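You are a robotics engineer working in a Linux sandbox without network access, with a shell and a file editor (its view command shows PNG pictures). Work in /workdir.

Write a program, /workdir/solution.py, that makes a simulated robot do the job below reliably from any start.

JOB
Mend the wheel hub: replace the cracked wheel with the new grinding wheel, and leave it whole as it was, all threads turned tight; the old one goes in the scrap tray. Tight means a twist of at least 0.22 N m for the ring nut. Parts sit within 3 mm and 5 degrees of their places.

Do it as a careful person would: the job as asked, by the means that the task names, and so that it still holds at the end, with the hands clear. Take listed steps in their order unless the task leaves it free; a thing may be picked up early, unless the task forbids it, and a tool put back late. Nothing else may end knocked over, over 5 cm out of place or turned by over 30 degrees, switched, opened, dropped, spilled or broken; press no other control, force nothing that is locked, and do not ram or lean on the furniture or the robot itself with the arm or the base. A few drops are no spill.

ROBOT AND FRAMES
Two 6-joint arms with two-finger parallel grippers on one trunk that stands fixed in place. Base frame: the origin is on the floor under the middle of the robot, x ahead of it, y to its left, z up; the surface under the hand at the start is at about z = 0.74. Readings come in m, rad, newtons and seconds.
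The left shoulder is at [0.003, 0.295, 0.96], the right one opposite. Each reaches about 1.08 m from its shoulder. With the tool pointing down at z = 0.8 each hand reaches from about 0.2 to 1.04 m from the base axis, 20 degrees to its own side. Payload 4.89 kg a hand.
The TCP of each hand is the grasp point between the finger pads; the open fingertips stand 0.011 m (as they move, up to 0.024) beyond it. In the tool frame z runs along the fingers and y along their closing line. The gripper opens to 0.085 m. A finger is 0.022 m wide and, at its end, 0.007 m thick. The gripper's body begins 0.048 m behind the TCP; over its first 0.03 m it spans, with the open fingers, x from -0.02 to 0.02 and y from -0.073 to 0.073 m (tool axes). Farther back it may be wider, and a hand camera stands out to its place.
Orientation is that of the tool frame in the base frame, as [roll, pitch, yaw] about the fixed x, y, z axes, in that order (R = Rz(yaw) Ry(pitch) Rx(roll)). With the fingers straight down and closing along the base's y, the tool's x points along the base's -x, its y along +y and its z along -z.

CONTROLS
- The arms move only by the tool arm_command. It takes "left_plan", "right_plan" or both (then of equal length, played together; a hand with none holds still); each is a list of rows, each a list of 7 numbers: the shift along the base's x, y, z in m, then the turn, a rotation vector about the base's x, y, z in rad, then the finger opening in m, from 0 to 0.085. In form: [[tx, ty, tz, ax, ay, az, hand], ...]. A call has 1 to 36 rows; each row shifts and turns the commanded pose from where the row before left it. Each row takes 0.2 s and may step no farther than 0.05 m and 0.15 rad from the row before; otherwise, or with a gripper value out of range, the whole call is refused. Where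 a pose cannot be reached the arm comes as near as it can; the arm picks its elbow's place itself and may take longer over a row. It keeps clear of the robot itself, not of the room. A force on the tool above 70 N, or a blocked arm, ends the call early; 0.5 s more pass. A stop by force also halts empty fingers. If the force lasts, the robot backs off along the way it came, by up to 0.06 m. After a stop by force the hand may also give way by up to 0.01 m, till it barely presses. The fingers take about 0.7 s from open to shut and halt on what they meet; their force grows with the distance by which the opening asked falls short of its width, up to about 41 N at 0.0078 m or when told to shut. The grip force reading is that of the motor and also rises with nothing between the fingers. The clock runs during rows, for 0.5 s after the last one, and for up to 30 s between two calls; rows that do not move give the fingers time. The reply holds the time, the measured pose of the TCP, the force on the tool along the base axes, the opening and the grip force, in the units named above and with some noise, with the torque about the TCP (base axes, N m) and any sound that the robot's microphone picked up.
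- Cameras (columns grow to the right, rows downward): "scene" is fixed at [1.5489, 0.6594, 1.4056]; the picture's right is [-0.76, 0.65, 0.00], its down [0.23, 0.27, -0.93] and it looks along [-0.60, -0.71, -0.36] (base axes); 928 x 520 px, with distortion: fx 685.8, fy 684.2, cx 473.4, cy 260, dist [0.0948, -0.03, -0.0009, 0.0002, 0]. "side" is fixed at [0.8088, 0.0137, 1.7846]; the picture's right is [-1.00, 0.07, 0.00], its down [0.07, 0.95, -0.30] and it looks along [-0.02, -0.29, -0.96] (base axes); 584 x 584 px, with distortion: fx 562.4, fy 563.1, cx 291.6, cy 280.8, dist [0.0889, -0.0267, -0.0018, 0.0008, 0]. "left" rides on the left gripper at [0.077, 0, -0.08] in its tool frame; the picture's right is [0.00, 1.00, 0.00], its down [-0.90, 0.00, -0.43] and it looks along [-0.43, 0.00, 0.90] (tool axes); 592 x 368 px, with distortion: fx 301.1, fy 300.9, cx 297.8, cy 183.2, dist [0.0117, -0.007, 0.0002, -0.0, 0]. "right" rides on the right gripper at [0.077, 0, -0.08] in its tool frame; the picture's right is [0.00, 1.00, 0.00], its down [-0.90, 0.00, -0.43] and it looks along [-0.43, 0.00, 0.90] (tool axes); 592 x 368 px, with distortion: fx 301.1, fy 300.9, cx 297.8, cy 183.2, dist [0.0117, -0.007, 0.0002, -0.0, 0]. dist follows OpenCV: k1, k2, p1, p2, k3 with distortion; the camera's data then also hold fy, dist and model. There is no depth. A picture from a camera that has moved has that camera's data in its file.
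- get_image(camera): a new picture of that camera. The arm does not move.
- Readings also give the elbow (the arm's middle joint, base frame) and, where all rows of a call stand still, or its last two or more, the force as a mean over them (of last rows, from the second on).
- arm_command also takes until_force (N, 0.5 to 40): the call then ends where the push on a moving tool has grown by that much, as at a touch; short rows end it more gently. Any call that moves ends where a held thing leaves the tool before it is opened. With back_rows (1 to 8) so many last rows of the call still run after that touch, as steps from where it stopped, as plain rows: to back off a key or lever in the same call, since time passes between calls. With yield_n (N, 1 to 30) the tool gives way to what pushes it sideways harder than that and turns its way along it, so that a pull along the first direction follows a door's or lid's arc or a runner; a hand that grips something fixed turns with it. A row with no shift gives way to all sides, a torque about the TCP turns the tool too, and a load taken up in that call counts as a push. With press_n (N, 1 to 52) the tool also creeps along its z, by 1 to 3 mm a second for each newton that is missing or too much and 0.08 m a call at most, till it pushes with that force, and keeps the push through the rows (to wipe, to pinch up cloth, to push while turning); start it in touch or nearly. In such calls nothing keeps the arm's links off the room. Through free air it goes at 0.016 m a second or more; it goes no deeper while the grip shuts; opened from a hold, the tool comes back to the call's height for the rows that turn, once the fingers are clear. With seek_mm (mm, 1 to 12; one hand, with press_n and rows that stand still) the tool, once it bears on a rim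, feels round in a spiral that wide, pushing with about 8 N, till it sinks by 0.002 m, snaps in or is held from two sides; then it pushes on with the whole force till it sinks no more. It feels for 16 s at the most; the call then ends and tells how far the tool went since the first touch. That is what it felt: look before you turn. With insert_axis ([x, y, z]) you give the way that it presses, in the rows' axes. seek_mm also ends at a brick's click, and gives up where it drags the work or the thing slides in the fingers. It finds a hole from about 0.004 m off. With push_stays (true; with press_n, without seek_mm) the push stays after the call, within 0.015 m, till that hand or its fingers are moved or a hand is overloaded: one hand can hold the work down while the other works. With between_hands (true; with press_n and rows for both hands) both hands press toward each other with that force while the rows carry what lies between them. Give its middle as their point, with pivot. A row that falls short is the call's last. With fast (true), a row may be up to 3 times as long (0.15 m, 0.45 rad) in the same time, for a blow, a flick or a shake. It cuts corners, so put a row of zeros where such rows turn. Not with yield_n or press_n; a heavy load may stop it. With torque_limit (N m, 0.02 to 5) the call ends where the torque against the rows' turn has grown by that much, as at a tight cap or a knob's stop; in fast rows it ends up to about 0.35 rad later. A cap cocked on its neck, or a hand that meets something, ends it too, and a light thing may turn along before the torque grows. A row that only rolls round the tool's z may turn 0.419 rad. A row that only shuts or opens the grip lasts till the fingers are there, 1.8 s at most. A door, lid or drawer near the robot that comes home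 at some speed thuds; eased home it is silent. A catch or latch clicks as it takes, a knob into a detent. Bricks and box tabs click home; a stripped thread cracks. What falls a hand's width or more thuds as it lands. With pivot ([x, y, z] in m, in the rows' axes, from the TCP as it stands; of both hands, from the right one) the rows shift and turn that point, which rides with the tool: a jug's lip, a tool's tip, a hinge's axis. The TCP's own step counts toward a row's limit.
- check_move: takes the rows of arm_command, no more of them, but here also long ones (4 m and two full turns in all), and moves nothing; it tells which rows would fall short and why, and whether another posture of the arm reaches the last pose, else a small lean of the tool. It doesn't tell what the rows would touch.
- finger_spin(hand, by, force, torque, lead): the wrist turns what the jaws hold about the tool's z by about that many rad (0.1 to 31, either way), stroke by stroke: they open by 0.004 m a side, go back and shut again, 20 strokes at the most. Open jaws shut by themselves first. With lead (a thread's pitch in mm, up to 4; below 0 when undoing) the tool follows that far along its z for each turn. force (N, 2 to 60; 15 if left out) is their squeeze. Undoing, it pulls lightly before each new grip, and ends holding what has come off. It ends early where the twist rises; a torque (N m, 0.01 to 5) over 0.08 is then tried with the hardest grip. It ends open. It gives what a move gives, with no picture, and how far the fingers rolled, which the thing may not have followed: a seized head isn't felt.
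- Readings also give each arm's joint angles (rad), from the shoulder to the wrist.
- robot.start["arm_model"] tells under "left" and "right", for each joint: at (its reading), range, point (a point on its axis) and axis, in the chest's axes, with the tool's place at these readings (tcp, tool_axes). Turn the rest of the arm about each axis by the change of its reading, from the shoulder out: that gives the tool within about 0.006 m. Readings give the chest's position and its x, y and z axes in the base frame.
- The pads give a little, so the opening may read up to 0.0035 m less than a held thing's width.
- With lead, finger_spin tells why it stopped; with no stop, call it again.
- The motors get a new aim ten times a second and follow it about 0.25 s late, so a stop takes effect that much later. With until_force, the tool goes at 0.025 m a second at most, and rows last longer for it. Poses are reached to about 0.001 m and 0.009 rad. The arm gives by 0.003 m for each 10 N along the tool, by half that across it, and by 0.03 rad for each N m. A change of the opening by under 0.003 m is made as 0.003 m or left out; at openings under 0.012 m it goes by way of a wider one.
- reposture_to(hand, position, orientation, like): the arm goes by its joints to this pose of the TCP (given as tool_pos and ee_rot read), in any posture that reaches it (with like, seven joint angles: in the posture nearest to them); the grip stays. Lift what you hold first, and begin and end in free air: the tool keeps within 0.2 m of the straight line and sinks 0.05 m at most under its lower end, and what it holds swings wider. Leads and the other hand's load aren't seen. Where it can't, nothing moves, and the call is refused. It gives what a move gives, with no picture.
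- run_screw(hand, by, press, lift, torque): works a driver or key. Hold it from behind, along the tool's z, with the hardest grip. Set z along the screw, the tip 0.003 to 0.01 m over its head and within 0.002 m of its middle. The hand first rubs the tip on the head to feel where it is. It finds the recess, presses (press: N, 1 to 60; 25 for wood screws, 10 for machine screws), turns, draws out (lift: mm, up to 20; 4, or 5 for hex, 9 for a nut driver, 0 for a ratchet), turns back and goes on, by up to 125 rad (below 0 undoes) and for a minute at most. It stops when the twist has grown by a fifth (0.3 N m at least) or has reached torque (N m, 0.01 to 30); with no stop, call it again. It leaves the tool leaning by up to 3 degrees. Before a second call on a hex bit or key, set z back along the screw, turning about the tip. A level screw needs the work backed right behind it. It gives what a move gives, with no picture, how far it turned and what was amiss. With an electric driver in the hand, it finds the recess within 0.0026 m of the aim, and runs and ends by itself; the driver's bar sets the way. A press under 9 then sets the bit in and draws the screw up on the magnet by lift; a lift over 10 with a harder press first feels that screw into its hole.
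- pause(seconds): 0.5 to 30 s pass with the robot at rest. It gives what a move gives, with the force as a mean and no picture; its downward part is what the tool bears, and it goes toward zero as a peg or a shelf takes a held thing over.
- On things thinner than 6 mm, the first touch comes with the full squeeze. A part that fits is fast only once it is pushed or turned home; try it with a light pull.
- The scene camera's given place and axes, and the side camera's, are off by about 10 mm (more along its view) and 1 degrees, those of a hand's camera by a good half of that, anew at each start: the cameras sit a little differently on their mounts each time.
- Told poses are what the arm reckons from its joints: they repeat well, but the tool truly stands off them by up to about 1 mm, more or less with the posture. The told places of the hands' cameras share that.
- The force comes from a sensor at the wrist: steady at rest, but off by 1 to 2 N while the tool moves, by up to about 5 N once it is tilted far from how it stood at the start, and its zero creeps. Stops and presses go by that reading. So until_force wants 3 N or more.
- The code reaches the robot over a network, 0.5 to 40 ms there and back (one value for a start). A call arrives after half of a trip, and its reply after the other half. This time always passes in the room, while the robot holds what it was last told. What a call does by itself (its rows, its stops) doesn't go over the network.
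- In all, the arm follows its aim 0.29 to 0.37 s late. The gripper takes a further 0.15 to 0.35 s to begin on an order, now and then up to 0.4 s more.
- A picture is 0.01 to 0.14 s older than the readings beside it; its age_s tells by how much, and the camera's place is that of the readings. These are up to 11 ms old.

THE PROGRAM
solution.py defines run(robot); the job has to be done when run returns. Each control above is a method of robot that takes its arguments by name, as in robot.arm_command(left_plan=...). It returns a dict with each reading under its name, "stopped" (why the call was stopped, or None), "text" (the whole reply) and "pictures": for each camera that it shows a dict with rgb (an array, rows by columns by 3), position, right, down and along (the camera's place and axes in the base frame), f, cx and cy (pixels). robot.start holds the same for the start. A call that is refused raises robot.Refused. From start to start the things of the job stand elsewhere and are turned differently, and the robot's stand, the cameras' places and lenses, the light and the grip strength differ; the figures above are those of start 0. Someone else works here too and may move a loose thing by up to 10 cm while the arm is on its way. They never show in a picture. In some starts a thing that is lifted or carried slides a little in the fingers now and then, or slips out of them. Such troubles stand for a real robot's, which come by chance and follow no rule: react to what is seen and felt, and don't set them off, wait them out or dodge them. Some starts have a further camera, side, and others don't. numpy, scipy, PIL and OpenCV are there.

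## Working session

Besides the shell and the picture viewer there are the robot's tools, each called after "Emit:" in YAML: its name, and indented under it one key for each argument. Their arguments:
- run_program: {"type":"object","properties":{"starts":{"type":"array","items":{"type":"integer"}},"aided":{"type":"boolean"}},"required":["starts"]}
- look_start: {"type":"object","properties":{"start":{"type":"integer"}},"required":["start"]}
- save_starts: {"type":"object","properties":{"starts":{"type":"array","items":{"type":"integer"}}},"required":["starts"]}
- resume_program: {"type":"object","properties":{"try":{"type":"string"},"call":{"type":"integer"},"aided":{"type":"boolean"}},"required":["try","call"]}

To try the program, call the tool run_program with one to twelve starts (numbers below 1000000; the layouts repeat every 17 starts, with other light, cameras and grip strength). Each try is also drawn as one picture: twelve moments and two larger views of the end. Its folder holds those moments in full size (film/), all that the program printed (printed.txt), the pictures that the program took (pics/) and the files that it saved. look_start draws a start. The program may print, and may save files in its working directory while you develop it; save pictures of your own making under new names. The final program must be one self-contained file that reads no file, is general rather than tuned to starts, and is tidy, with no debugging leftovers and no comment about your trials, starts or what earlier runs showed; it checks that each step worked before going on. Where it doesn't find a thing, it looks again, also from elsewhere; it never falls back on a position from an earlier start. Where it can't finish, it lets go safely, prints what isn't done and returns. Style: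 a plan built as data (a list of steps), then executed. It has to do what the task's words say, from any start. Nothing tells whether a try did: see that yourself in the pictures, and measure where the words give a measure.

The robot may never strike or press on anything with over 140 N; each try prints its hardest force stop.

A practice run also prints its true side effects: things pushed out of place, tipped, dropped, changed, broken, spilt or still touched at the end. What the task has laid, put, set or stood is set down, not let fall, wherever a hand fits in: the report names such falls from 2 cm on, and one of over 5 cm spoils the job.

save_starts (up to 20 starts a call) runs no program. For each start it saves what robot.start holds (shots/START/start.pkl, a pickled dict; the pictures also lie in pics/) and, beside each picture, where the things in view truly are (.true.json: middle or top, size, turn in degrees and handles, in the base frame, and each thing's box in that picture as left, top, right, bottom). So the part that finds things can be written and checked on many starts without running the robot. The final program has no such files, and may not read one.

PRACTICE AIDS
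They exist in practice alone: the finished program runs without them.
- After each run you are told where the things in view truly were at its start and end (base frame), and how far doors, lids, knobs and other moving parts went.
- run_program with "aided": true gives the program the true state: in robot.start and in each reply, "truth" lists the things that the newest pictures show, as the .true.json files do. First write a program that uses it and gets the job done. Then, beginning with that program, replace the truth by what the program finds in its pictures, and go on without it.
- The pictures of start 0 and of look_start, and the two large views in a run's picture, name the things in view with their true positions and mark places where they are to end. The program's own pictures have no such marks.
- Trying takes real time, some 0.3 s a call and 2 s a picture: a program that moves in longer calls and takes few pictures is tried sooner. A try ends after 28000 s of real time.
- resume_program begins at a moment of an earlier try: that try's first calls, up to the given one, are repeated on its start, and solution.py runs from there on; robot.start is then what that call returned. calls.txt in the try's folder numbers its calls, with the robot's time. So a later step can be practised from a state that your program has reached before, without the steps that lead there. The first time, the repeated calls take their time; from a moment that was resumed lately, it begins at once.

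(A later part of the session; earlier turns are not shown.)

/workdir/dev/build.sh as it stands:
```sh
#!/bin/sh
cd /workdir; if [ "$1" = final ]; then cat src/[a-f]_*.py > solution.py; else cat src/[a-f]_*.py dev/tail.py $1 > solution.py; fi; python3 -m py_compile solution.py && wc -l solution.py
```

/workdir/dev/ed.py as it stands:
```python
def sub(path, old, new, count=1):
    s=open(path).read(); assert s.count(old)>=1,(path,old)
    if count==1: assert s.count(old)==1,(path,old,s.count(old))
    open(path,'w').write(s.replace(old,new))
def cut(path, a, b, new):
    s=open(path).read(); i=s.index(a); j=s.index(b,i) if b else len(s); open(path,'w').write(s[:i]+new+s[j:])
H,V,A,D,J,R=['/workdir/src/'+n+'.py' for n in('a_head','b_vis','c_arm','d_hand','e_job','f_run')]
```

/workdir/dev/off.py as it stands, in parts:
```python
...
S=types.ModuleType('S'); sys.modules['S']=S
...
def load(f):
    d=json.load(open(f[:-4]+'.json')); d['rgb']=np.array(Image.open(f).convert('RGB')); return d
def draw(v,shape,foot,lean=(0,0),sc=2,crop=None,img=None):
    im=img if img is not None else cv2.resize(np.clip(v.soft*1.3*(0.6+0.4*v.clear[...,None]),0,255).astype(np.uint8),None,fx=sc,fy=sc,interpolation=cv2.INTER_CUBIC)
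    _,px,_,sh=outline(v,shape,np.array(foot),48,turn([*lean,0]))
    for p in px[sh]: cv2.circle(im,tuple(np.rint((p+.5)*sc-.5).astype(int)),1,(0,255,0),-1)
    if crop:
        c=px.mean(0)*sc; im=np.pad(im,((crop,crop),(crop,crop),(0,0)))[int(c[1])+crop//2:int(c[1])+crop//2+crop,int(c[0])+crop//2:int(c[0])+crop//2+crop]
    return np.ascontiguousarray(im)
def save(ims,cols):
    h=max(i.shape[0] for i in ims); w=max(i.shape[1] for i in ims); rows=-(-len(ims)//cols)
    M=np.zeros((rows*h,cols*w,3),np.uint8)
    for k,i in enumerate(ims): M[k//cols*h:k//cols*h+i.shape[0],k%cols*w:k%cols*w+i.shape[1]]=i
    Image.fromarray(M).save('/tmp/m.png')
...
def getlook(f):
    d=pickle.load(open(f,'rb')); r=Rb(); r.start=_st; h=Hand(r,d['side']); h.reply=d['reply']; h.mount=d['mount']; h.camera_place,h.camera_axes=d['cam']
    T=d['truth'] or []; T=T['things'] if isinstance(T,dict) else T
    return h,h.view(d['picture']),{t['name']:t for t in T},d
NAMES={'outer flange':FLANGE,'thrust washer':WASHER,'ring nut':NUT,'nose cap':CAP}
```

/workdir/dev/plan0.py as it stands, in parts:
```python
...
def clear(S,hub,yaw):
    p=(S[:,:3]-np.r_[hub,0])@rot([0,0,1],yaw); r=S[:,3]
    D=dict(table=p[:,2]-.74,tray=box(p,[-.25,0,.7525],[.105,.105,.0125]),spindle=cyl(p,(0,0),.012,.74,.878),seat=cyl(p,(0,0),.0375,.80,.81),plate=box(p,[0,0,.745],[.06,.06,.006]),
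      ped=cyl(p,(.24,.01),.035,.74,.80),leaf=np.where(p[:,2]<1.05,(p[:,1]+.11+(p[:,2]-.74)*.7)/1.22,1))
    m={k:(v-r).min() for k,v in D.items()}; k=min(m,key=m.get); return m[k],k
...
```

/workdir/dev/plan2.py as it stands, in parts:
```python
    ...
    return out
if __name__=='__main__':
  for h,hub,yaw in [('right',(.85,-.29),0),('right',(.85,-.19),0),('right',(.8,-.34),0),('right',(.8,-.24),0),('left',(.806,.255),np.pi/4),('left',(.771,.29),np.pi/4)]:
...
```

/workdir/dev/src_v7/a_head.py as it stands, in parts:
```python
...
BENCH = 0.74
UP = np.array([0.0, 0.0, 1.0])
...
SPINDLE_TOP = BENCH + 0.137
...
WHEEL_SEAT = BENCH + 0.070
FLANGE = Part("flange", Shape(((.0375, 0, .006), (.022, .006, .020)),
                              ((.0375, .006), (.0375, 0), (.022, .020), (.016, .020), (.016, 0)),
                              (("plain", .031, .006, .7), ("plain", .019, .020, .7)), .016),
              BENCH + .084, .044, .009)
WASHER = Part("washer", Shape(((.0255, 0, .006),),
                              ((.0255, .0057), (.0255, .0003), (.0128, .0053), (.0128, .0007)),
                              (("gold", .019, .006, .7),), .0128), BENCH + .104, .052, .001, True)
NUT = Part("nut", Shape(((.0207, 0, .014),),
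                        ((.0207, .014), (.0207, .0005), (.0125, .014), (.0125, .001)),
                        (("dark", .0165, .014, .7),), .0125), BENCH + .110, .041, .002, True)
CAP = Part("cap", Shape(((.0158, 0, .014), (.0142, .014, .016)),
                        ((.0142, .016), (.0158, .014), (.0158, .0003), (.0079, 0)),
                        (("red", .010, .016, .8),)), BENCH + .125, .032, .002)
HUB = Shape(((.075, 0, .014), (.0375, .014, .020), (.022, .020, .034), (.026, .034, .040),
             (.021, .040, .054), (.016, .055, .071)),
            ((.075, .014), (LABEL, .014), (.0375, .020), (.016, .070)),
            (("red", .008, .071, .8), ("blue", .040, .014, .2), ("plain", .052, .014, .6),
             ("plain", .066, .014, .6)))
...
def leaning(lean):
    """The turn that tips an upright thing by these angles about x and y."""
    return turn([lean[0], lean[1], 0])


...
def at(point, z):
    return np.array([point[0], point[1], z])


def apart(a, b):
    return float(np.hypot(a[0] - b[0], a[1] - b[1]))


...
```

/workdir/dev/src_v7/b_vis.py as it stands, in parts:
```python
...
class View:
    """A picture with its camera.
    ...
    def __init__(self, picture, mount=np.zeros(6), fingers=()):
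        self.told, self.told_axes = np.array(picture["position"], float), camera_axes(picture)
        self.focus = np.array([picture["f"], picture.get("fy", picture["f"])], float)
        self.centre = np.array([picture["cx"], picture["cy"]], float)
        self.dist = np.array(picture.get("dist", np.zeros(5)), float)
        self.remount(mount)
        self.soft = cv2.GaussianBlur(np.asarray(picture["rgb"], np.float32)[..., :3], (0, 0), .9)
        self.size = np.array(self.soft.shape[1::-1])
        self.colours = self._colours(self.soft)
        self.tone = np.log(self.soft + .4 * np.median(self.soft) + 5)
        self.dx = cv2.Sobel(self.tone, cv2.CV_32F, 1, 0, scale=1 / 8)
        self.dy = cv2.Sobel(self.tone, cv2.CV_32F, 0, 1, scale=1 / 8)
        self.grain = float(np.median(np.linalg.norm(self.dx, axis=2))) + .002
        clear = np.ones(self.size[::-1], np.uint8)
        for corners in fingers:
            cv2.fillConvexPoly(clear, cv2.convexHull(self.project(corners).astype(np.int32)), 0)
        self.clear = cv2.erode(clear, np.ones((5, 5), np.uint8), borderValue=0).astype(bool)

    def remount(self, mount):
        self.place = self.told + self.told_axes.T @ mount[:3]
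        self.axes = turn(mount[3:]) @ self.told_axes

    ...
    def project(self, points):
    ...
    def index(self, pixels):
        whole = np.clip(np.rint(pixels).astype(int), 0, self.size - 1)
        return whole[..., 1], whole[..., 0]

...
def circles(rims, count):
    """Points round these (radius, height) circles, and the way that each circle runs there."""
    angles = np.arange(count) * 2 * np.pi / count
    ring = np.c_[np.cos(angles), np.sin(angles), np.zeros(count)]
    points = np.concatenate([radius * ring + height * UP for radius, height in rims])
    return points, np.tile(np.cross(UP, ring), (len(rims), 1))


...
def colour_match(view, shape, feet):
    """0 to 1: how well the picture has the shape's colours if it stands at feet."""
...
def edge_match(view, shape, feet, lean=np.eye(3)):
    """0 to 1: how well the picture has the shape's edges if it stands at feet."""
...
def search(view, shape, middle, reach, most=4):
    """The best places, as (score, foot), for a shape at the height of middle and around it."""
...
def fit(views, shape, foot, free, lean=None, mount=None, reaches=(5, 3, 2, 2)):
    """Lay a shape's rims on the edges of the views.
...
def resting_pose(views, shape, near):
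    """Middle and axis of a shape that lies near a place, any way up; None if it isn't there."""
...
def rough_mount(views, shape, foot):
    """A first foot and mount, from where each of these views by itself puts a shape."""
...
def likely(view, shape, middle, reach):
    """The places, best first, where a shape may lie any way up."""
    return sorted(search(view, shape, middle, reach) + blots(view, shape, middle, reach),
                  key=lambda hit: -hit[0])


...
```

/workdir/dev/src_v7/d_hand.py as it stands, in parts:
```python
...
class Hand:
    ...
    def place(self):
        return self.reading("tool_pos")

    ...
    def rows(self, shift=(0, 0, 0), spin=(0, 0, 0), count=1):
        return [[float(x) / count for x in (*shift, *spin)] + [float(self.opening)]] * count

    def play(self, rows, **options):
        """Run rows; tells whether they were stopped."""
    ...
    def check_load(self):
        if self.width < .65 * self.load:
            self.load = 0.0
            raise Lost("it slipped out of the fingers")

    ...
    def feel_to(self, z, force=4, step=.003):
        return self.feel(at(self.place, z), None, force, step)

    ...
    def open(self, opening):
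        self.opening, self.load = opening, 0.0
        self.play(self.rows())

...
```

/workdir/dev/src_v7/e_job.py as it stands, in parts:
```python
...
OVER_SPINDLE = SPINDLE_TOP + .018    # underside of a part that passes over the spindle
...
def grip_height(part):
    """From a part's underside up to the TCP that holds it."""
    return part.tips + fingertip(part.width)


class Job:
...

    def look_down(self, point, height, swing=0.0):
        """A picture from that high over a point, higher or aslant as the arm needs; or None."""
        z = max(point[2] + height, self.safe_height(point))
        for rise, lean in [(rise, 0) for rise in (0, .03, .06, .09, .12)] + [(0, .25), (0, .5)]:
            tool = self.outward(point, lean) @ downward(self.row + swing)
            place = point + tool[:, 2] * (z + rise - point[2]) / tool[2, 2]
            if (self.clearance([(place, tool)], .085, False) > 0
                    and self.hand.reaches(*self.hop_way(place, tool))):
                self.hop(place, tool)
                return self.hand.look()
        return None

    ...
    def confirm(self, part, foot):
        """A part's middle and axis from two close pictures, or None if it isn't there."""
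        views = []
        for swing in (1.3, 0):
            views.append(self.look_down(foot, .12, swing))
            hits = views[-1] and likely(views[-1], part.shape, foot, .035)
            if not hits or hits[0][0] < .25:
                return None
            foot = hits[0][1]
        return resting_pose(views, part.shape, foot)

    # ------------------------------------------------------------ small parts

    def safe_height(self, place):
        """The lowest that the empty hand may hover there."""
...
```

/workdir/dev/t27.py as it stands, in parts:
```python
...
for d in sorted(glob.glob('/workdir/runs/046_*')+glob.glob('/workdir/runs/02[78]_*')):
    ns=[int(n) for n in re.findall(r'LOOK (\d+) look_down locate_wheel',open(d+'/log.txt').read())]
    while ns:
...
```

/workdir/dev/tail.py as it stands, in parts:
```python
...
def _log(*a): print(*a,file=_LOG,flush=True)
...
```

```bash
cd /workdir; cat > dev/t28.py <<'EOF'
import sys; sys.path.insert(0,'/workdir/dev')
from off import *
D='/workdir/runs/052_start3010/pics/'
L=lambda n,m=np.zeros(6): View(load(D+f'{n:03d}_right.png'),m)
vs=[L(n) for n in (14,18,23,27,33)]
hub,m=rough_mount(vs,HUB,np.array([.85,-.24,WHEEL_SEAT])); hub,_,m,sh=fit(vs,HUB,hub,(.02,.02,0),mount=m,reaches=(12,8,5,3,2,2)); print(hub,m,sh)
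_fit=S.fit; last=[]
def f(*a,**k):
    r=_fit(*a,**k); last[:]=r; return r
S.fit=f
ims=[]
for a,b in ((172,176),(181,185),(194,198),(207,211),(220,224),(237,241),(262,266),(288,292),(314,318),(323,327),(336,340)):
    views=[L(a,m),L(b,m)]
    foot=at(hub,WASHER.seat)
    hits=likely(views[1],WASHER.shape,foot,.035)
    r=S.resting_pose(views,WASHER.shape,foot)
    print(a,b,'score',round(hits[0][0],2) if hits else None,'pose',last[0]-foot,np.degrees(last[1]).round(),round(last[3],2),'| at seat',round(_fit(views,WASHER.shape,foot,(.002,.002,.002))[3],2), [round(search(v,WASHER.shape,foot,.004,1)[0][0],2) for v in views])
    if len(ims)<8: ims+=[draw(v,WASHER.shape,last[0],last[1],sc=3,crop=400) for v in views]
save(ims,4)
EOF
rm -f /tmp/m.png; python3 dev/t28.py
```

```text
[ 0.8502 -0.2379  0.81  ] [-0.0052  0.0046  0.0072  0.0048  0.0093  0.0084] 0.93053439179655
172 176 score 0.73 pose [0.0004 0.0002 0.012 ] [  9. -18.] 0.68 | at seat 0.75 [0.69, 0.73]
181 185 score 0.67 pose [ 0.0004 -0.0003  0.0016] [-3.  3.] 0.67 | at seat 0.63 [0.71, 0.68]
194 198 score 0.68 pose [-0.0003  0.      0.012 ] [-99. 138.] 0.68 | at seat 0.7 [0.72, 0.68]
207 211 score 0.72 pose [-0.     -0.0018  0.0091] [-180.   -2.] 0.77 | at seat 0.77 [0.69, 0.72]
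220 224 score 0.74 pose [0.0005 0.0003 0.011 ] [  8. -18.] 0.68 | at seat 0.72 [0.71, 0.74]
237 241 score 0.73 pose [ 0.0006 -0.0014  0.0088] [180.   0.] 0.71 | at seat 0.72 [0.69, 0.73]
262 266 score 0.73 pose [-0.0002 -0.0009  0.0077] [187.  -0.] 0.77 | at seat 0.77 [0.7, 0.72]
288 292 score 0.72 pose [0.0007 0.0001 0.0115] [  8. -18.] 0.7 | at seat 0.75 [0.7, 0.73]
314 318 score 0.75 pose [0.0008 0.0002 0.0112] [  7. -18.] 0.7 | at seat 0.73 [0.7, 0.74]
323 327 score 0.68 pose [ 0.0005 -0.0007  0.0074] [-131.  124.] 0.7 | at seat 0.69 [0.7, 0.69]
336 340 score 0.67 pose [ 0.0005 -0.0006  0.0068] [180.  -1.] 0.74 | at seat 0.73 [0.76, 0.68]
```

View /tmp/m.png

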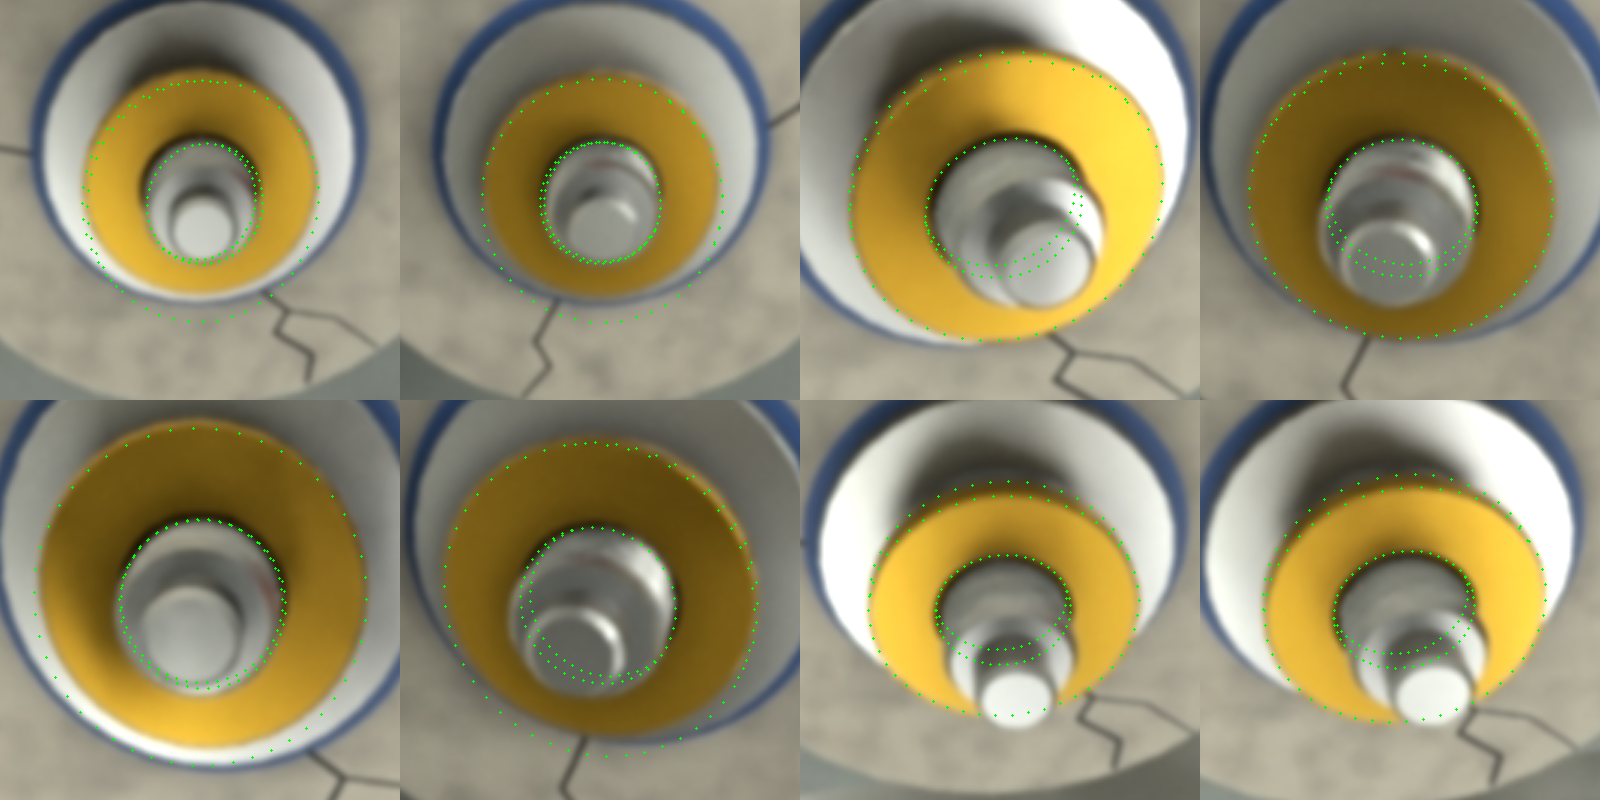

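```bash
cd /workdir; cat > dev/x_fall.py <<'EOF'

# ---- fault injection: let each small part fall back onto the spindle once
import random
_rng=random.Random(); _done=set(); _lift=Job.lift_off
def lift_off(self,part,pull):
    if part in _done: return _lift(self,part,pull)
    _done.add(part); hand=self.hand; top=OVER_SPINDLE+grip_height(part)
    if part is CAP: _lift(self,part,pull)
    hand.feel_to(top-(_rng.uniform(.012,.018) if part is CAP else _rng.uniform(0,1)*(top-hand.place[2])),pull,.005)
    hand.play(hand.rows([_rng.uniform(-.001,.001),_rng.uniform(-.001,.001),0]))
    hand.open(part.width+.014); hand.play(hand.rows(count=3)); hand.feel_to(top+.02,10,.005)
    _log('INJECT',part.name,hand.place)
    hand.opening=0; hand.play(hand.rows(count=3)); hand.load=part.width; hand.check_load()
Job.lift_off=lift_off
_confirm=Job.confirm
def confirm(self,part,foot):
    r=_confirm(self,part,foot); _log('  INJECT-POSE',part.name,_n[0],r and (r[0]-at(self.hub,0),np.degrees(np.arccos(r[1][2])).round())); return r
Job.confirm=confirm
PLAN=PLAN[:7]
EOF
dev/build.sh dev/x_fall.py
```

```text
1993 solution.py
```

Emit:
run_program:
  starts: [3010,40,41,42,43,44,45,46]
  aided: true

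```text
start 3010: the program ran to its end; ended at 554 s after 346 calls; force stops 0; side effects: none; picture: runs/053_start3010/film.png
truly, at the start (base frame, m): grinding wheel middle [1.09, -0.23, 0.807], turned -180.0 degrees; outer flange middle [0.85, -0.24, 0.834], turned -180.0 degrees; thrust washer middle [0.85, -0.24, 0.847], turned -180.0 degrees; ring nut middle [0.85, -0.24, 0.857], turned -180.0 degrees; nose cap middle [0.85, -0.24, 0.873], turned -180.0 degrees; cracked wheel middle [0.85, -0.24, 0.817], turned -180.0 degrees; hub tray top [0.6, -0.24, 0.744], turned -180.0 degrees
truly, at the end (base frame, m): grinding wheel middle [1.09, -0.23, 0.807], turned -180.0 degrees; outer flange middle [0.341, -0.171, 0.75], turned 176.0 degrees; thrust washer middle [0.43, -0.343, 0.743], turned 174.0 degrees; ring nut middle [0.419, -0.232, 0.747], turned -92.0 degrees; nose cap middle [0.427, -0.145, 0.748], turned -178.0 degrees; cracked wheel middle [0.85, -0.24, 0.817], turned -180.0 degrees; hub tray top [0.6, -0.24, 0.744], turned -180.0 degrees; scrap tray middle [0.6, -0.24, 0.752], turned -180.0 degrees
The cap slipped out of the fingers; looking for it.
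The nut slipped out of the fingers; looking for it.
The washer slipped out of the fingers; looking for it.
The flange slipped out of the fingers; looking for it.
The new wheel is on, the hub is whole and tight, and the old wheel is in the tray.

start 40: the program ran to its end; ended at 468 s after 309 calls; force stops 0; side effects: none; picture: runs/053_start40/film.png
truly, at the start (base frame, m): grinding wheel middle [1.04, -0.33, 0.807], turned -180.0 degrees; outer flange middle [0.8, -0.34, 0.834], turned -180.0 degrees; thrust washer middle [0.8, -0.34, 0.847], turned -180.0 degrees; ring nut middle [0.8, -0.34, 0.857], turned -180.0 degrees; nose cap middle [0.8, -0.34, 0.873], turned -180.0 degrees; cracked wheel middle [0.8, -0.34, 0.817], turned -180.0 degrees; hub tray top [0.55, -0.34, 0.744], turned -180.0 degrees; scrap tray middle [0.55, -0.34, 0.752], turned -180.0 degrees
truly, at the end (base frame, m): grinding wheel middle [1.04, -0.33, 0.807], turned -180.0 degrees; outer flange middle [0.296, -0.245, 0.75], turned 174.0 degrees; thrust washer middle [0.383, -0.428, 0.743], turned 177.0 degrees; ring nut middle [0.385, -0.332, 0.747], turned -101.0 degrees; nose cap middle [0.385, -0.245, 0.748], turned 179.0 degrees; cracked wheel middle [0.8, -0.34, 0.817], turned -180.0 degrees; hub tray top [0.55, -0.34, 0.744], turned -180.0 degrees; scrap tray middle [0.55, -0.34, 0.752], turned -180.0 degrees
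The cap slipped out of the fingers; looking for it.
The nut slipped out of the fingers; looking for it.
The washer slipped out of the fingers; looking for it.
The flange slipped out of the fingers; looking for it.
The new wheel is on, the hub is whole and tight, and the old wheel is in the tray.

start 41: the program ran to its end; ended at 427 s after 282 calls; force stops 0; side effects: none; picture: runs/053_start41/film.png
truly, at the start (base frame, m): grinding wheel middle [1.09, -0.28, 0.807], turned -180.0 degrees; outer flange middle [0.85, -0.29, 0.834], turned -180.0 degrees; thrust washer middle [0.85, -0.29, 0.847], turned -180.0 degrees; ring nut middle [0.85, -0.29, 0.857], turned -180.0 degrees; nose cap middle [0.85, -0.29, 0.873], turned -180.0 degrees; cracked wheel middle [0.85, -0.29, 0.817], turned -180.0 degrees; hub tray top [0.6, -0.29, 0.744], turned -180.0 degrees; scrap tray middle [0.6, -0.29, 0.752], turned -180.0 degrees
truly, at the end (base frame, m): grinding wheel middle [1.09, -0.28, 0.807], turned -180.0 degrees; outer flange middle [0.351, -0.233, 0.75], turned 178.0 degrees; thrust washer middle [0.425, -0.372, 0.743], turned 177.0 degrees; ring nut middle [0.426, -0.28, 0.747], turned -99.0 degrees; nose cap middle [0.43, -0.193, 0.748], turned 179.0 degrees; cracked wheel middle [0.85, -0.29, 0.817], turned -180.0 degrees; hub tray top [0.6, -0.29, 0.744], turned -180.0 degrees; scrap tray middle [0.6, -0.29, 0.752], turned -180.0 degrees
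The cap slipped out of the fingers; looking for it.
The nut slipped out of the fingers; looking for it.
The washer slipped out of the fingers; looking for it.
The flange slipped out of the fingers; looking for it.
The new wheel is on, the hub is whole and tight, and the old wheel is in the tray.

start 42: the program ran to its end; ended at 471 s after 298 calls; force stops 0; side effects: none; picture: runs/053_start42/film.png
truly, at the start (base frame, m): grinding wheel middle [1.09, -0.28, 0.807], turned -180.0 degrees; outer flange middle [0.85, -0.29, 0.834], turned -180.0 degrees; thrust washer middle [0.85, -0.29, 0.847], turned -180.0 degrees; ring nut middle [0.85, -0.29, 0.857], turned -180.0 degrees; nose cap middle [0.85, -0.29, 0.873], turned -180.0 degrees; cracked wheel middle [0.85, -0.29, 0.817], turned -180.0 degrees; hub tray top [0.6, -0.29, 0.744], turned -180.0 degrees; leaflet middle [0.749, -0.518, 0.873], turned -178.0 degrees
truly, at the end (base frame, m): grinding wheel middle [1.09, -0.28, 0.807], turned -180.0 degrees; outer flange middle [0.356, -0.233, 0.75], turned -179.0 degrees; thrust washer middle [0.436, -0.37, 0.743], turned 179.0 degrees; ring nut middle [0.437, -0.282, 0.747], turned -97.0 degrees; nose cap middle [0.436, -0.193, 0.748], turned -180.0 degrees; cracked wheel middle [0.85, -0.29, 0.817], turned -180.0 degrees; hub tray top [0.6, -0.29, 0.744], turned -180.0 degrees; scrap tray middle [0.6, -0.29, 0.752], turned -180.0 degrees
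The cap slipped out of the fingers; looking for it.
The nut slipped out of the fingers; looking for it.
The washer slipped out of the fingers; looking for it.
The flange slipped out of the fingers; looking for it.
The new wheel is on, the hub is whole and tight, and the old wheel is in the tray.

start 43: the program ran to its end; ended at 638 s after 369 calls; force stops 0; side effects: none; picture: runs/053_start43/film.png
truly, at the start (base frame, m): grinding wheel middle [1.04, -0.23, 0.807], turned -180.0 degrees; outer flange middle [0.8, -0.24, 0.834], turned -180.0 degrees; thrust washer middle [0.8, -0.24, 0.847], turned -180.0 degrees; ring nut middle [0.8, -0.24, 0.857], turned -180.0 degrees; nose cap middle [0.8, -0.24, 0.873], turned -180.0 degrees; cracked wheel middle [0.8, -0.24, 0.817], turned -180.0 degrees; hub tray top [0.55, -0.24, 0.744], turned -180.0 degrees; scrap tray middle [0.55, -0.24, 0.752], turned -180.0 degrees
truly, at the end (base frame, m): grinding wheel middle [1.04, -0.23, 0.807], turned -180.0 degrees; outer flange middle [0.301, -0.183, 0.75], turned -174.0 degrees; thrust washer middle [0.381, -0.335, 0.743], turned 179.0 degrees; ring nut middle [0.377, -0.23, 0.747], turned -88.0 degrees; nose cap middle [0.381, -0.144, 0.748], turned 179.0 degrees; cracked wheel middle [0.8, -0.24, 0.817], turned -180.0 degrees; hub tray top [0.55, -0.24, 0.744], turned -180.0 degrees; scrap tray middle [0.55, -0.24, 0.752], turned -180.0 degrees
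The cap slipped out of the fingers; looking for it.
The nut slipped out of the fingers; looking for it.
The washer slipped out of the fingers; looking for it.
The flange slipped out of the fingers; looking for it.
The new wheel is on, the hub is whole and tight, and the old wheel is in the tray.

start 44: the program ran to its end; ended at 459 s after 287 calls; force stops 0; side effects: none; picture: runs/053_start44/film.png
truly, at the start (base frame, m): grinding wheel middle [1.09, -0.18, 0.807], turned -180.0 degrees; outer flange middle [0.85, -0.19, 0.834], turned -180.0 degrees; thrust washer middle [0.85, -0.19, 0.847], turned -180.0 degrees; ring nut middle [0.85, -0.19, 0.857], turned 180.0 degrees; nose cap middle [0.85, -0.19, 0.873], turned -180.0 degrees; cracked wheel middle [0.85, -0.19, 0.817], turned 180.0 degrees; hub tray top [0.6, -0.19, 0.744], turned -180.0 degrees; scrap tray middle [0.6, -0.19, 0.752], turned -180.0 degrees
truly, at the end (base frame, m): grinding wheel middle [1.09, -0.18, 0.807], turned -180.0 degrees; outer flange middle [0.353, -0.19, 0.75], turned 180.0 degrees; thrust washer middle [0.367, -0.09, 0.743], turned 179.0 degrees; ring nut middle [0.432, -0.237, 0.747], turned -94.0 degrees; nose cap middle [0.436, -0.15, 0.748], turned 180.0 degrees; cracked wheel middle [0.85, -0.19, 0.817], turned 180.0 degrees; hub tray top [0.6, -0.19, 0.744], turned -180.0 degrees; scrap tray middle [0.6, -0.19, 0.752], turned -180.0 degrees
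The cap slipped out of the fingers; looking for it.
The nut slipped out of the fingers; looking for it.
The washer slipped out of the fingers; looking for it.
The flange slipped out of the fingers; looking for it.
The new wheel is on, the hub is whole and tight, and the old wheel is in the tray.

start 45: the program ran to its end; ended at 597 s after 379 calls; force stops 0; side effects: none; picture: runs/053_start45/film.png
truly, at the start (base frame, m): grinding wheel middle [1.09, -0.28, 0.807], turned -180.0 degrees; outer flange middle [0.85, -0.29, 0.834], turned -180.0 degrees; thrust washer middle [0.85, -0.29, 0.847], turned -180.0 degrees; ring nut middle [0.85, -0.29, 0.857], turned -180.0 degrees; nose cap middle [0.85, -0.29, 0.873], turned -180.0 degrees; cracked wheel middle [0.85, -0.29, 0.817], turned -180.0 degrees; hub tray top [0.6, -0.29, 0.744], turned -180.0 degrees
truly, at the end (base frame, m): grinding wheel middle [1.09, -0.28, 0.807], turned -180.0 degrees; outer flange middle [0.351, -0.234, 0.75], turned -178.0 degrees; thrust washer middle [0.432, -0.37, 0.743], turned 180.0 degrees; ring nut middle [0.433, -0.282, 0.747], turned -98.0 degrees; nose cap middle [0.431, -0.193, 0.748], turned 178.0 degrees; cracked wheel middle [0.85, -0.29, 0.817], turned -180.0 degrees; hub tray top [0.6, -0.29, 0.744], turned -180.0 degrees; scrap tray middle [0.6, -0.29, 0.752], turned -180.0 degrees
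The cap slipped out of the fingers; looking for it.
The nut slipped out of the fingers; looking for it.
The washer slipped out of the fingers; looking for it.
The washer slipped out of the fingers; looking for it.
The flange slipped out of the fingers; looking for it.
The new wheel is on, the hub is whole and tight, and the old wheel is in the tray.

start 46: the program ran to its end; ended at 441 s after 282 calls; force stops 0; side effects: none; picture: runs/053_start46/film.png
truly, at the start (base frame, m): grinding wheel middle [1.04, -0.28, 0.807], turned -180.0 degrees; outer flange middle [0.8, -0.29, 0.834], turned -180.0 degrees; thrust washer middle [0.8, -0.29, 0.847], turned -180.0 degrees; ring nut middle [0.8, -0.29, 0.857], turned -180.0 degrees; nose cap middle [0.8, -0.29, 0.873], turned -180.0 degrees; cracked wheel middle [0.8, -0.29, 0.817], turned -180.0 degrees; hub tray top [0.55, -0.29, 0.744], turned -180.0 degrees; scrap tray middle [0.55, -0.29, 0.752], turned -180.0 degrees
truly, at the end (base frame, m): grinding wheel middle [1.04, -0.28, 0.807], turned -180.0 degrees; outer flange middle [0.349, -0.407, 0.75], turned 174.0 degrees; thrust washer middle [0.309, -0.194, 0.743], turned 180.0 degrees; ring nut middle [0.378, -0.325, 0.747], turned -98.0 degrees; nose cap middle [0.382, -0.242, 0.748], turned 176.0 degrees; cracked wheel middle [0.8, -0.29, 0.817], turned -180.0 degrees; hub tray top [0.55, -0.29, 0.744], turned -180.0 degrees; scrap tray middle [0.55, -0.29, 0.752], turned -180.0 degrees
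The cap slipped out of the fingers; looking for it.
The nut slipped out of the fingers; looking for it.
The washer slipped out of the fingers; looking for it.
The flange slipped out of the fingers; looking for it.
The new wheel is on, the hub is whole and tight, and the old wheel is in the tray.
```

```bash
cd /workdir; cat > dev/t29.py <<'EOF'
import sys; sys.path.insert(0,'/workdir/dev')
from off import *
import re
from multiprocessing import Pool
P={'cap':CAP,'nut':NUT,'washer':WASHER,'flange':FLANGE}; TN={v.name:k for k,v in NAMES.items()}
cases=[]
for d in sorted(glob.glob('/workdir/runs/053_*')):
    L=open(d+'/log.txt').read().split('\n'); hub=None; looks=[]; seen={}
    for l in L:
        if l.startswith('  hub ['): hub=np.array([float(x) for x in re.findall(r'hub \[(.*?)\]',l)[0].split()])
        if l.startswith('LOOK'): looks=looks+[int(l.split()[1])] if l.split()[2:4]==['look_down','confirm'] else []
        if 'INJECT-POSE' in l:
            n=l.split()[1]
            if len(looks)>=2 and seen.get(n,0)<3: cases.append((d,n,looks[-2:],hub,l.split(None,3)[3])); seen[n]=seen.get(n,0)+1
            looks=[]
def masked(v,hub,z):
    pts=np.concatenate([circles([(r,h)],16)[0] for r,h in ((.012,z),(.012,max(z,BENCH+.127)),(.008,SPINDLE_TOP))])+at(hub,0)
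    c=v.clear.astype(np.uint8); cv2.fillConvexPoly(c,cv2.convexHull(np.rint(v.project(pts)).astype(np.int32)),0); v.clear=c.astype(bool)
def one(c):
    d,n,ls,hub,res=c; part=P[n]; sh=part.shape
    g=[getlook(f'{d}/look{k:02d}.pkl') for k in ls]; views=[x[1] for x in g]; T=g[1][2].get(TN[n])
    if T is None: return ''
    tc=np.array(T['centre']); foot=tc-sh.height/2*UP
    if apart(tc,hub)>.02: return f'{d[-9:]} {n} off hub'
    out=f"{d[-9:]} {n:6s} true dz {1e3*(foot[2]-part.seat):4.1f} t{T.get('tilt')} "
    column=np.array([at(hub,z) for z in np.arange(part.seat-.001,SPINDLE_TOP,.0005)])
    sc=sum(edge_match(v,sh,column)*colour_match(v,sh,column) for v in views)/2; f0=column[sc.argmax()]
    f1,_,_,s1=fit(views,sh,f0,(.001,.001,.002),reaches=(3,2))
    out+=f"| axis {sc.max():.2f} dz {1e3*(f0[2]-foot[2]):4.1f} {1e3*(f1[2]-foot[2]):4.1f} sh {s1:.2f}"
    for mask in 0,1:
        if mask and n!='cap':
            for v in views: masked(v,hub,part.seat+sh.height)
        last=[]
        def f(*a,**k):
            r=fit(*a,**k); last[:]=r; return r
        S.fit=f; r=S.resting_pose(views,sh,f0); ax=leaning(last[1])[:,2]; mid=last[0]+sh.height/2*ax
        out+=f" | {'mask' if mask else 'free'} dz {1e3*(mid[2]-tc[2]):4.1f} tilt {np.degrees(np.arccos(ax[2])):3.0f} sh {last[3]:.2f}"
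    return out
if __name__=='__main__':
    with Pool(6) as p:
        for r in sorted(p.map(one,cases),key=lambda s:s.split()[1:2]): print(r)
EOF
time OMP_NUM_THREADS=1 python3 dev/t29.py
```

```text
Still running in the background as job /tmp/bash_jobs.1000/ee650927fd46 (pid 10667).
```

```bash
nproc; uptime; ps aux --sort=-%cpu | head -8 | cut -c1-150; cat /tmp/bash_jobs.1000/ee650927fd46/stderr | tail -5
```

```text
2
 15:09:28 up  9:11,  0 users,  load average: 6.07, 5.65, 4.25
USER       PID %CPU %MEM    VSZ   RSS TTY      STAT START   TIME COMMAND
agent    10810 25.0  0.1   7112  4204 ?        R    15:09   0:00 ps aux --sort=-%cpu
```

```bash
cat /tmp/bash_jobs.1000/ee650927fd46/stdout | sed 's/3_start//'; cat /tmp/bash_jobs.1000/ee650927fd46/stderr | tail -4
```

```text
start3010 cap    true dz  1.0 t0 | axis 0.84 dz  1.0  2.4 sh 0.87 | free dz  2.4 tilt   1 sh 0.87 | mask dz  2.4 tilt   1 sh 0.87
40 cap    true dz  1.0 t0 | axis 0.77 dz  2.5  2.9 sh 0.84 | free dz  2.8 tilt   1 sh 0.85 | mask dz  2.8 tilt   1 sh 0.85
41 cap    true dz  1.0 t0 | axis 0.84 dz  2.0  1.4 sh 0.85 | free dz  1.3 tilt   1 sh 0.84 | mask dz  1.3 tilt   1 sh 0.84
42 cap    true dz  1.0 t0 | axis 0.77 dz -0.0  2.3 sh 0.85 | free dz  2.4 tilt   1 sh 0.85 | mask dz  2.4 tilt   1 sh 0.85
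43 cap    true dz  1.0 t0 | axis 0.82 dz  1.0  1.5 sh 0.84 | free dz  1.5 tilt   1 sh 0.84 | mask dz  1.5 tilt   1 sh 0.84
44 cap    true dz  1.0 t0 | axis 0.81 dz  1.5  2.4 sh 0.87 | free dz  2.4 tilt   1 sh 0.87 | mask dz  2.4 tilt   1 sh 0.87
45 cap    true dz  1.0 t0 | axis 0.80 dz  1.0  2.3 sh 0.85 | free dz  2.3 tilt   1 sh 0.85 | mask dz  2.3 tilt   1 sh 0.85
46 cap    true dz  1.0 t0 | axis 0.85 dz  1.5  2.0 sh 0.84 | free dz  2.0 tilt   1 sh 0.84 | mask dz  2.0 tilt   1 sh 0.84
start3010 flange true dz  0.0 t0 | axis 0.72 dz -0.5  1.0 sh 0.83 | free dz  1.0 tilt   0 sh 0.84 | mask dz  0.9 tilt   0 sh 0.94
40 flange true dz  0.0 t0 | axis 0.67 dz -0.0  0.7 sh 0.81 | free dz  0.8 tilt   0 sh 0.81 | mask dz  0.9 tilt   0 sh 0.89
41 flange true dz  0.0 t0 | axis 0.71 dz  3.0  1.4 sh 0.81 | free dz  1.5 tilt   1 sh 0.82 | mask dz  1.5 tilt   1 sh 0.90
42 flange true dz  0.0 t0 | axis 0.66 dz  1.5  1.7 sh 0.75 | free dz  1.9 tilt   1 sh 0.78 | mask dz  1.6 tilt   1 sh 0.88
43 flange true dz  0.0 t0 | axis 0.69 dz  2.0  1.1 sh 0.79 | free dz  1.2 tilt   1 sh 0.80 | mask dz  1.1 tilt   1 sh 0.90
44 flange true dz  0.0 t0 | axis 0.67 dz  1.5  1.2 sh 0.79 | free dz  1.4 tilt   1 sh 0.80 | mask dz  1.3 tilt   1 sh 0.90
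45 flange true dz  0.0 t0 | axis 0.70 dz  1.0  0.7 sh 0.81 | free dz  0.7 tilt   0 sh 0.82 | mask dz  0.7 tilt   0 sh 0.91
46 flange true dz  0.0 t0 | axis 0.73 dz  2.0  1.0 sh 0.81 | free dz  1.3 tilt   1 sh 0.83 | mask dz  1.0 tilt   1 sh 0.91
start3010 nut    true dz 12.0 t0 | axis 0.82 dz  1.0  0.5 sh 0.94 | free dz  0.5 tilt   1 sh 0.93 | mask dz  1.3 tilt 179 sh 0.94
40 nut    true dz 12.0 t0 | axis 0.77 dz -0.0  0.1 sh 0.95 | free dz  0.0 tilt   1 sh 0.95 | mask dz  0.8 tilt 179 sh 0.95
41 nut    true dz 12.0 t0 | axis 0.85 dz -0.0  1.0 sh 0.94 | free dz  2.1 tilt 179 sh 0.93 | mask dz  2.0 tilt 179 sh 0.93
42 nut    true dz 12.0 t0 | axis 0.79 dz  1.0  0.8 sh 0.94 | free dz  0.8 tilt   1 sh 0.94 | mask dz  0.6 tilt   0 sh 0.94
43 nut    true dz 12.0 t0 | axis 0.81 dz  0.5  0.3 sh 0.97 | free dz  1.1 tilt 179 sh 0.96 | mask dz  0.3 tilt   1 sh 0.96
44 nut    true dz 12.0 t0 | axis 0.77 dz -0.0  0.8 sh 0.94 | free dz  1.9 tilt 179 sh 0.94 | mask dz  1.9 tilt 179 sh 0.95
45 nut    true dz 12.0 t0 | axis 0.83 dz  1.5  1.2 sh 0.97 | free dz  2.1 tilt 180 sh 0.98 | mask dz  2.0 tilt 179 sh 0.97
46 nut    true dz 12.0 t0 | axis 0.86 dz  1.5  0.7 sh 0.96 | free dz  0.6 tilt   1 sh 0.96 | mask dz  1.3 tilt 179 sh 0.96
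start3010 washer true dz  0.0 t0 | axis 0.76 dz  9.0  8.7 sh 0.65 | free dz 11.7 tilt  20 sh 0.71 | mask dz  1.2 tilt 178 sh 0.84
start3010 washer true dz  0.0 t0 | axis 0.76 dz  8.0  7.3 sh 0.66 | free dz 12.1 tilt  21 sh 0.71 | mask dz  1.1 tilt 177 sh 0.89
start3010 washer true dz  0.0 t0 | axis 0.76 dz  7.0  6.1 sh 0.65 | free dz  0.6 tilt 178 sh 0.77 | mask dz  0.5 tilt 178 sh 0.92
40 washer true dz 14.0 t20 | axis 0.75 dz  1.0  0.3 sh 0.60 | free dz  0.7 tilt 160 sh 0.82 | mask dz  0.8 tilt  19 sh 0.88
41 washer true dz  0.0 t0 | axis 0.74 dz  7.0  5.4 sh 0.63 | free dz  1.1 tilt 176 sh 0.74 | mask dz  0.2 tilt   3 sh 0.92
42 washer true dz  0.0 t0 | axis 0.66 dz -0.0  1.7 sh 0.69 | free dz  1.8 tilt 179 sh 0.70 | mask dz  1.6 tilt 179 sh 0.89
42 washer true dz  0.0 t0 | axis 0.66 dz  1.0  1.8 sh 0.73 | free dz  1.7 tilt 179 sh 0.73 | mask dz  1.8 tilt 179 sh 0.88
43 washer true dz  0.0 t0 | axis 0.70 dz  4.0  2.8 sh 0.66 | free dz  2.6 tilt 172 sh 0.68 | mask dz  0.2 tilt   5 sh 0.86
43 washer true dz  0.0 t0 | axis 0.64 dz  0.5  1.9 sh 0.64 | free dz  1.3 tilt 178 sh 0.69 | mask dz  1.4 tilt 177 sh 0.88
43 washer true dz  0.0 t0 | axis 0.68 dz  1.5  2.1 sh 0.71 | free dz  4.4 tilt   7 sh 0.71 | mask dz  1.9 tilt 179 sh 0.89
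44 washer true dz  0.0 t0 | axis 0.68 dz  7.0  6.5 sh 0.63 | free dz  1.0 tilt 177 sh 0.80 | mask dz  0.8 tilt 177 sh 0.98
45 washer true dz  0.0 t0 | axis 0.72 dz  8.5  6.2 sh 0.63 | free dz 10.0 tilt  20 sh 0.73 | mask dz  0.6 tilt   3 sh 0.92
45 washer true dz  0.0 t0 | axis 0.72 dz  7.0  6.4 sh 0.67 | free dz  4.5 tilt  13 sh 0.69 | mask dz  1.3 tilt   3 sh 0.86
45 washer true dz  0.0 t0 | axis 0.74 dz  8.0  7.0 sh 0.70 | free dz  4.9 tilt  13 sh 0.71 | mask dz  1.5 tilt   4 sh 0.87
46 washer true dz  0.0 t0 | axis 0.72 dz  4.5  2.6 sh 0.75 | free dz  2.0 tilt 174 sh 0.74 | mask dz  0.9 tilt   3 sh 0.91

real	14m0.810s
user	22m45.481s
sys	2m33.699s
```

```bash
cd /workdir; cat > /tmp/p.py <<'EOF'
import sys; sys.path.insert(0,'dev')
from ed import *
cut(V,'''        clear = np.ones(self.size[::-1], np.uint8)
''','''    def remount''','''        self.clear = np.pad(np.ones(self.size[::-1] - 4, bool), 2)
        for corners in fingers:
            self.hide(corners)

    def hide(self, corners):
        """Leave out what a convex body with these corners covers."""
        covered = np.zeros(self.clear.shape, np.uint8)
        cv2.fillConvexPoly(covered, cv2.convexHull(self.project(corners).astype(np.int32)), 1)
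        self.clear &= cv2.dilate(covered, np.ones((5, 5), np.uint8)) == 0

''')
sub(J,'''            foot = hits[0][1]
        return resting_pose(views, part.shape, foot)
''','''            foot = hits[0][1]
            if part.shape.bore:
                spindle = [(.011, part.seat + part.shape.height), (.011, SPINDLE_TOP - .005)]
                views[-1].hide(at(self.hub, 0) + circles(spindle, 16)[0])
        return resting_pose(views, part.shape, foot)
''')
s=open('dev/t29.py').read()
i=s.index('def masked'); j=s.index('def one')
s=s[:i]+"def masked(v,hub,z):\n    v.hide(at(hub,0)+circles([(.011,z),(.011,SPINDLE_TOP-.005)],16)[0])\n"+s[j:]
s=s.replace('for mask in 0,1:','for mask in 1,:').replace('Pool(6)','Pool(2)').replace("p.map(one,cases)","p.map(one,[c for k,c in enumerate(cases) if c[1]=='washer' or c[1]!='cap' and k%3==0])")
open('dev/t29.py','w').write(s)
EOF
python3 /tmp/p.py; awk 'length>100' src/*.py; time OMP_NUM_THREADS=1 python3 dev/t29.py | sed 's/3_start//'
```

```text
40 flange true dz  0.0 t0 | axis 0.67 dz -0.0  0.7 sh 0.81 | mask dz  0.8 tilt   0 sh 0.90
42 flange true dz  0.0 t0 | axis 0.66 dz  1.5  1.7 sh 0.75 | mask dz  1.7 tilt   1 sh 0.89
43 flange true dz  0.0 t0 | axis 0.69 dz  2.0  1.1 sh 0.79 | mask dz  1.1 tilt   1 sh 0.91
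42 nut    true dz 12.0 t0 | axis 0.79 dz  1.0  0.8 sh 0.94 | mask dz  1.3 tilt 180 sh 0.95
45 nut    true dz 12.0 t0 | axis 0.83 dz  1.5  1.2 sh 0.97 | mask dz  1.2 tilt   2 sh 0.97
46 nut    true dz 12.0 t0 | axis 0.86 dz  1.5  0.7 sh 0.96 | mask dz  0.6 tilt   0 sh 0.97
start3010 washer true dz  0.0 t0 | axis 0.76 dz  9.0  8.7 sh 0.65 | mask dz  1.0 tilt   3 sh 0.93
start3010 washer true dz  0.0 t0 | axis 0.76 dz  8.0  7.3 sh 0.66 | mask dz  1.0 tilt   3 sh 0.94
start3010 washer true dz  0.0 t0 | axis 0.76 dz  7.0  6.1 sh 0.65 | mask dz  0.7 tilt 177 sh 0.97
40 washer true dz 14.0 t20 | axis 0.75 dz  1.0  0.3 sh 0.60 | mask dz -0.9 tilt  14 sh 0.91
41 washer true dz  0.0 t0 | axis 0.74 dz  7.0  5.4 sh 0.63 | mask dz  0.3 tilt 178 sh 0.95
42 washer true dz  0.0 t0 | axis 0.66 dz -0.0  1.7 sh 0.69 | mask dz  1.3 tilt   0 sh 0.90
42 washer true dz  0.0 t0 | axis 0.66 dz  1.0  1.8 sh 0.73 | mask dz  1.7 tilt 179 sh 0.88
43 washer true dz  0.0 t0 | axis 0.70 dz  4.0  2.8 sh 0.66 | mask dz  1.4 tilt 177 sh 0.92
43 washer true dz  0.0 t0 | axis 0.64 dz  0.5  1.9 sh 0.64 | mask dz  1.3 tilt 178 sh 0.87
43 washer true dz  0.0 t0 | axis 0.68 dz  1.5  2.1 sh 0.71 | mask dz  1.8 tilt 179 sh 0.84
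44 washer true dz  0.0 t0 | axis 0.68 dz  7.0  6.5 sh 0.63 | mask dz  0.9 tilt 177 sh 0.98
45 washer true dz  0.0 t0 | axis 0.72 dz  8.5  6.2 sh 0.63 | mask dz  1.0 tilt 178 sh 0.97
45 washer true dz  0.0 t0 | axis 0.72 dz  7.0  6.4 sh 0.67 | mask dz  1.6 tilt 177 sh 0.95
45 washer true dz  0.0 t0 | axis 0.74 dz  8.0  7.0 sh 0.70 | mask dz  2.0 tilt 177 sh 0.91
46 washer true dz  0.0 t0 | axis 0.72 dz  4.5  2.6 sh 0.75 | mask dz  0.8 tilt   3 sh 0.96
real	1m7.669s
user	1m11.896s
sys	0m7.599s
```

```bash
cd /workdir; sed -i 's/(\.011,z),(\.011,SPINDLE_TOP-\.005)/(.010,z),(.010,SPINDLE_TOP-.005)/' dev/t29.py; OMP_NUM_THREADS=1 python3 dev/t29.py | sed 's/3_start//' | cut -d'|' -f1,3
```

```text
40 flange true dz  0.0 t0 | mask dz  0.9 tilt   1 sh 0.89
42 flange true dz  0.0 t0 | mask dz  1.7 tilt   1 sh 0.88
43 flange true dz  0.0 t0 | mask dz  1.1 tilt   1 sh 0.90
42 nut    true dz 12.0 t0 | mask dz  1.3 tilt 180 sh 0.95
45 nut    true dz 12.0 t0 | mask dz  2.0 tilt 178 sh 0.96
46 nut    true dz 12.0 t0 | mask dz  1.4 tilt 179 sh 0.95
start3010 washer true dz  0.0 t0 | mask dz  0.9 tilt 177 sh 0.90
start3010 washer true dz  0.0 t0 | mask dz  1.1 tilt 177 sh 0.89
start3010 washer true dz  0.0 t0 | mask dz  0.6 tilt 178 sh 0.93
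40 washer true dz 14.0 t20 | mask dz  0.9 tilt  19 sh 0.87
41 washer true dz  0.0 t0 | mask dz  0.3 tilt   2 sh 0.92
42 washer true dz  0.0 t0 | mask dz  1.6 tilt 179 sh 0.88
42 washer true dz  0.0 t0 | mask dz  1.8 tilt 179 sh 0.87
43 washer true dz  0.0 t0 | mask dz  0.0 tilt 175 sh 0.87
43 washer true dz  0.0 t0 | mask dz  1.4 tilt 177 sh 0.85
43 washer true dz  0.0 t0 | mask dz  4.7 tilt   5 sh 0.86
44 washer true dz  0.0 t0 | mask dz  0.8 tilt 177 sh 0.98
45 washer true dz  0.0 t0 | mask dz  0.8 tilt   3 sh 0.91
45 washer true dz  0.0 t0 | mask dz  1.3 tilt 177 sh 0.88
45 washer true dz  0.0 t0 | mask dz  1.7 tilt   4 sh 0.88
46 washer true dz  0.0 t0 | mask dz  1.1 tilt 177 sh 0.94
```

```bash
cd /workdir; grep -n "spindle = \[" src/e_job.py; dev/build.sh dev/x_fall.py
```

```text
252:                spindle = [(.011, part.seat + part.shape.height), (.011, SPINDLE_TOP - .005)]
2001 solution.py
```

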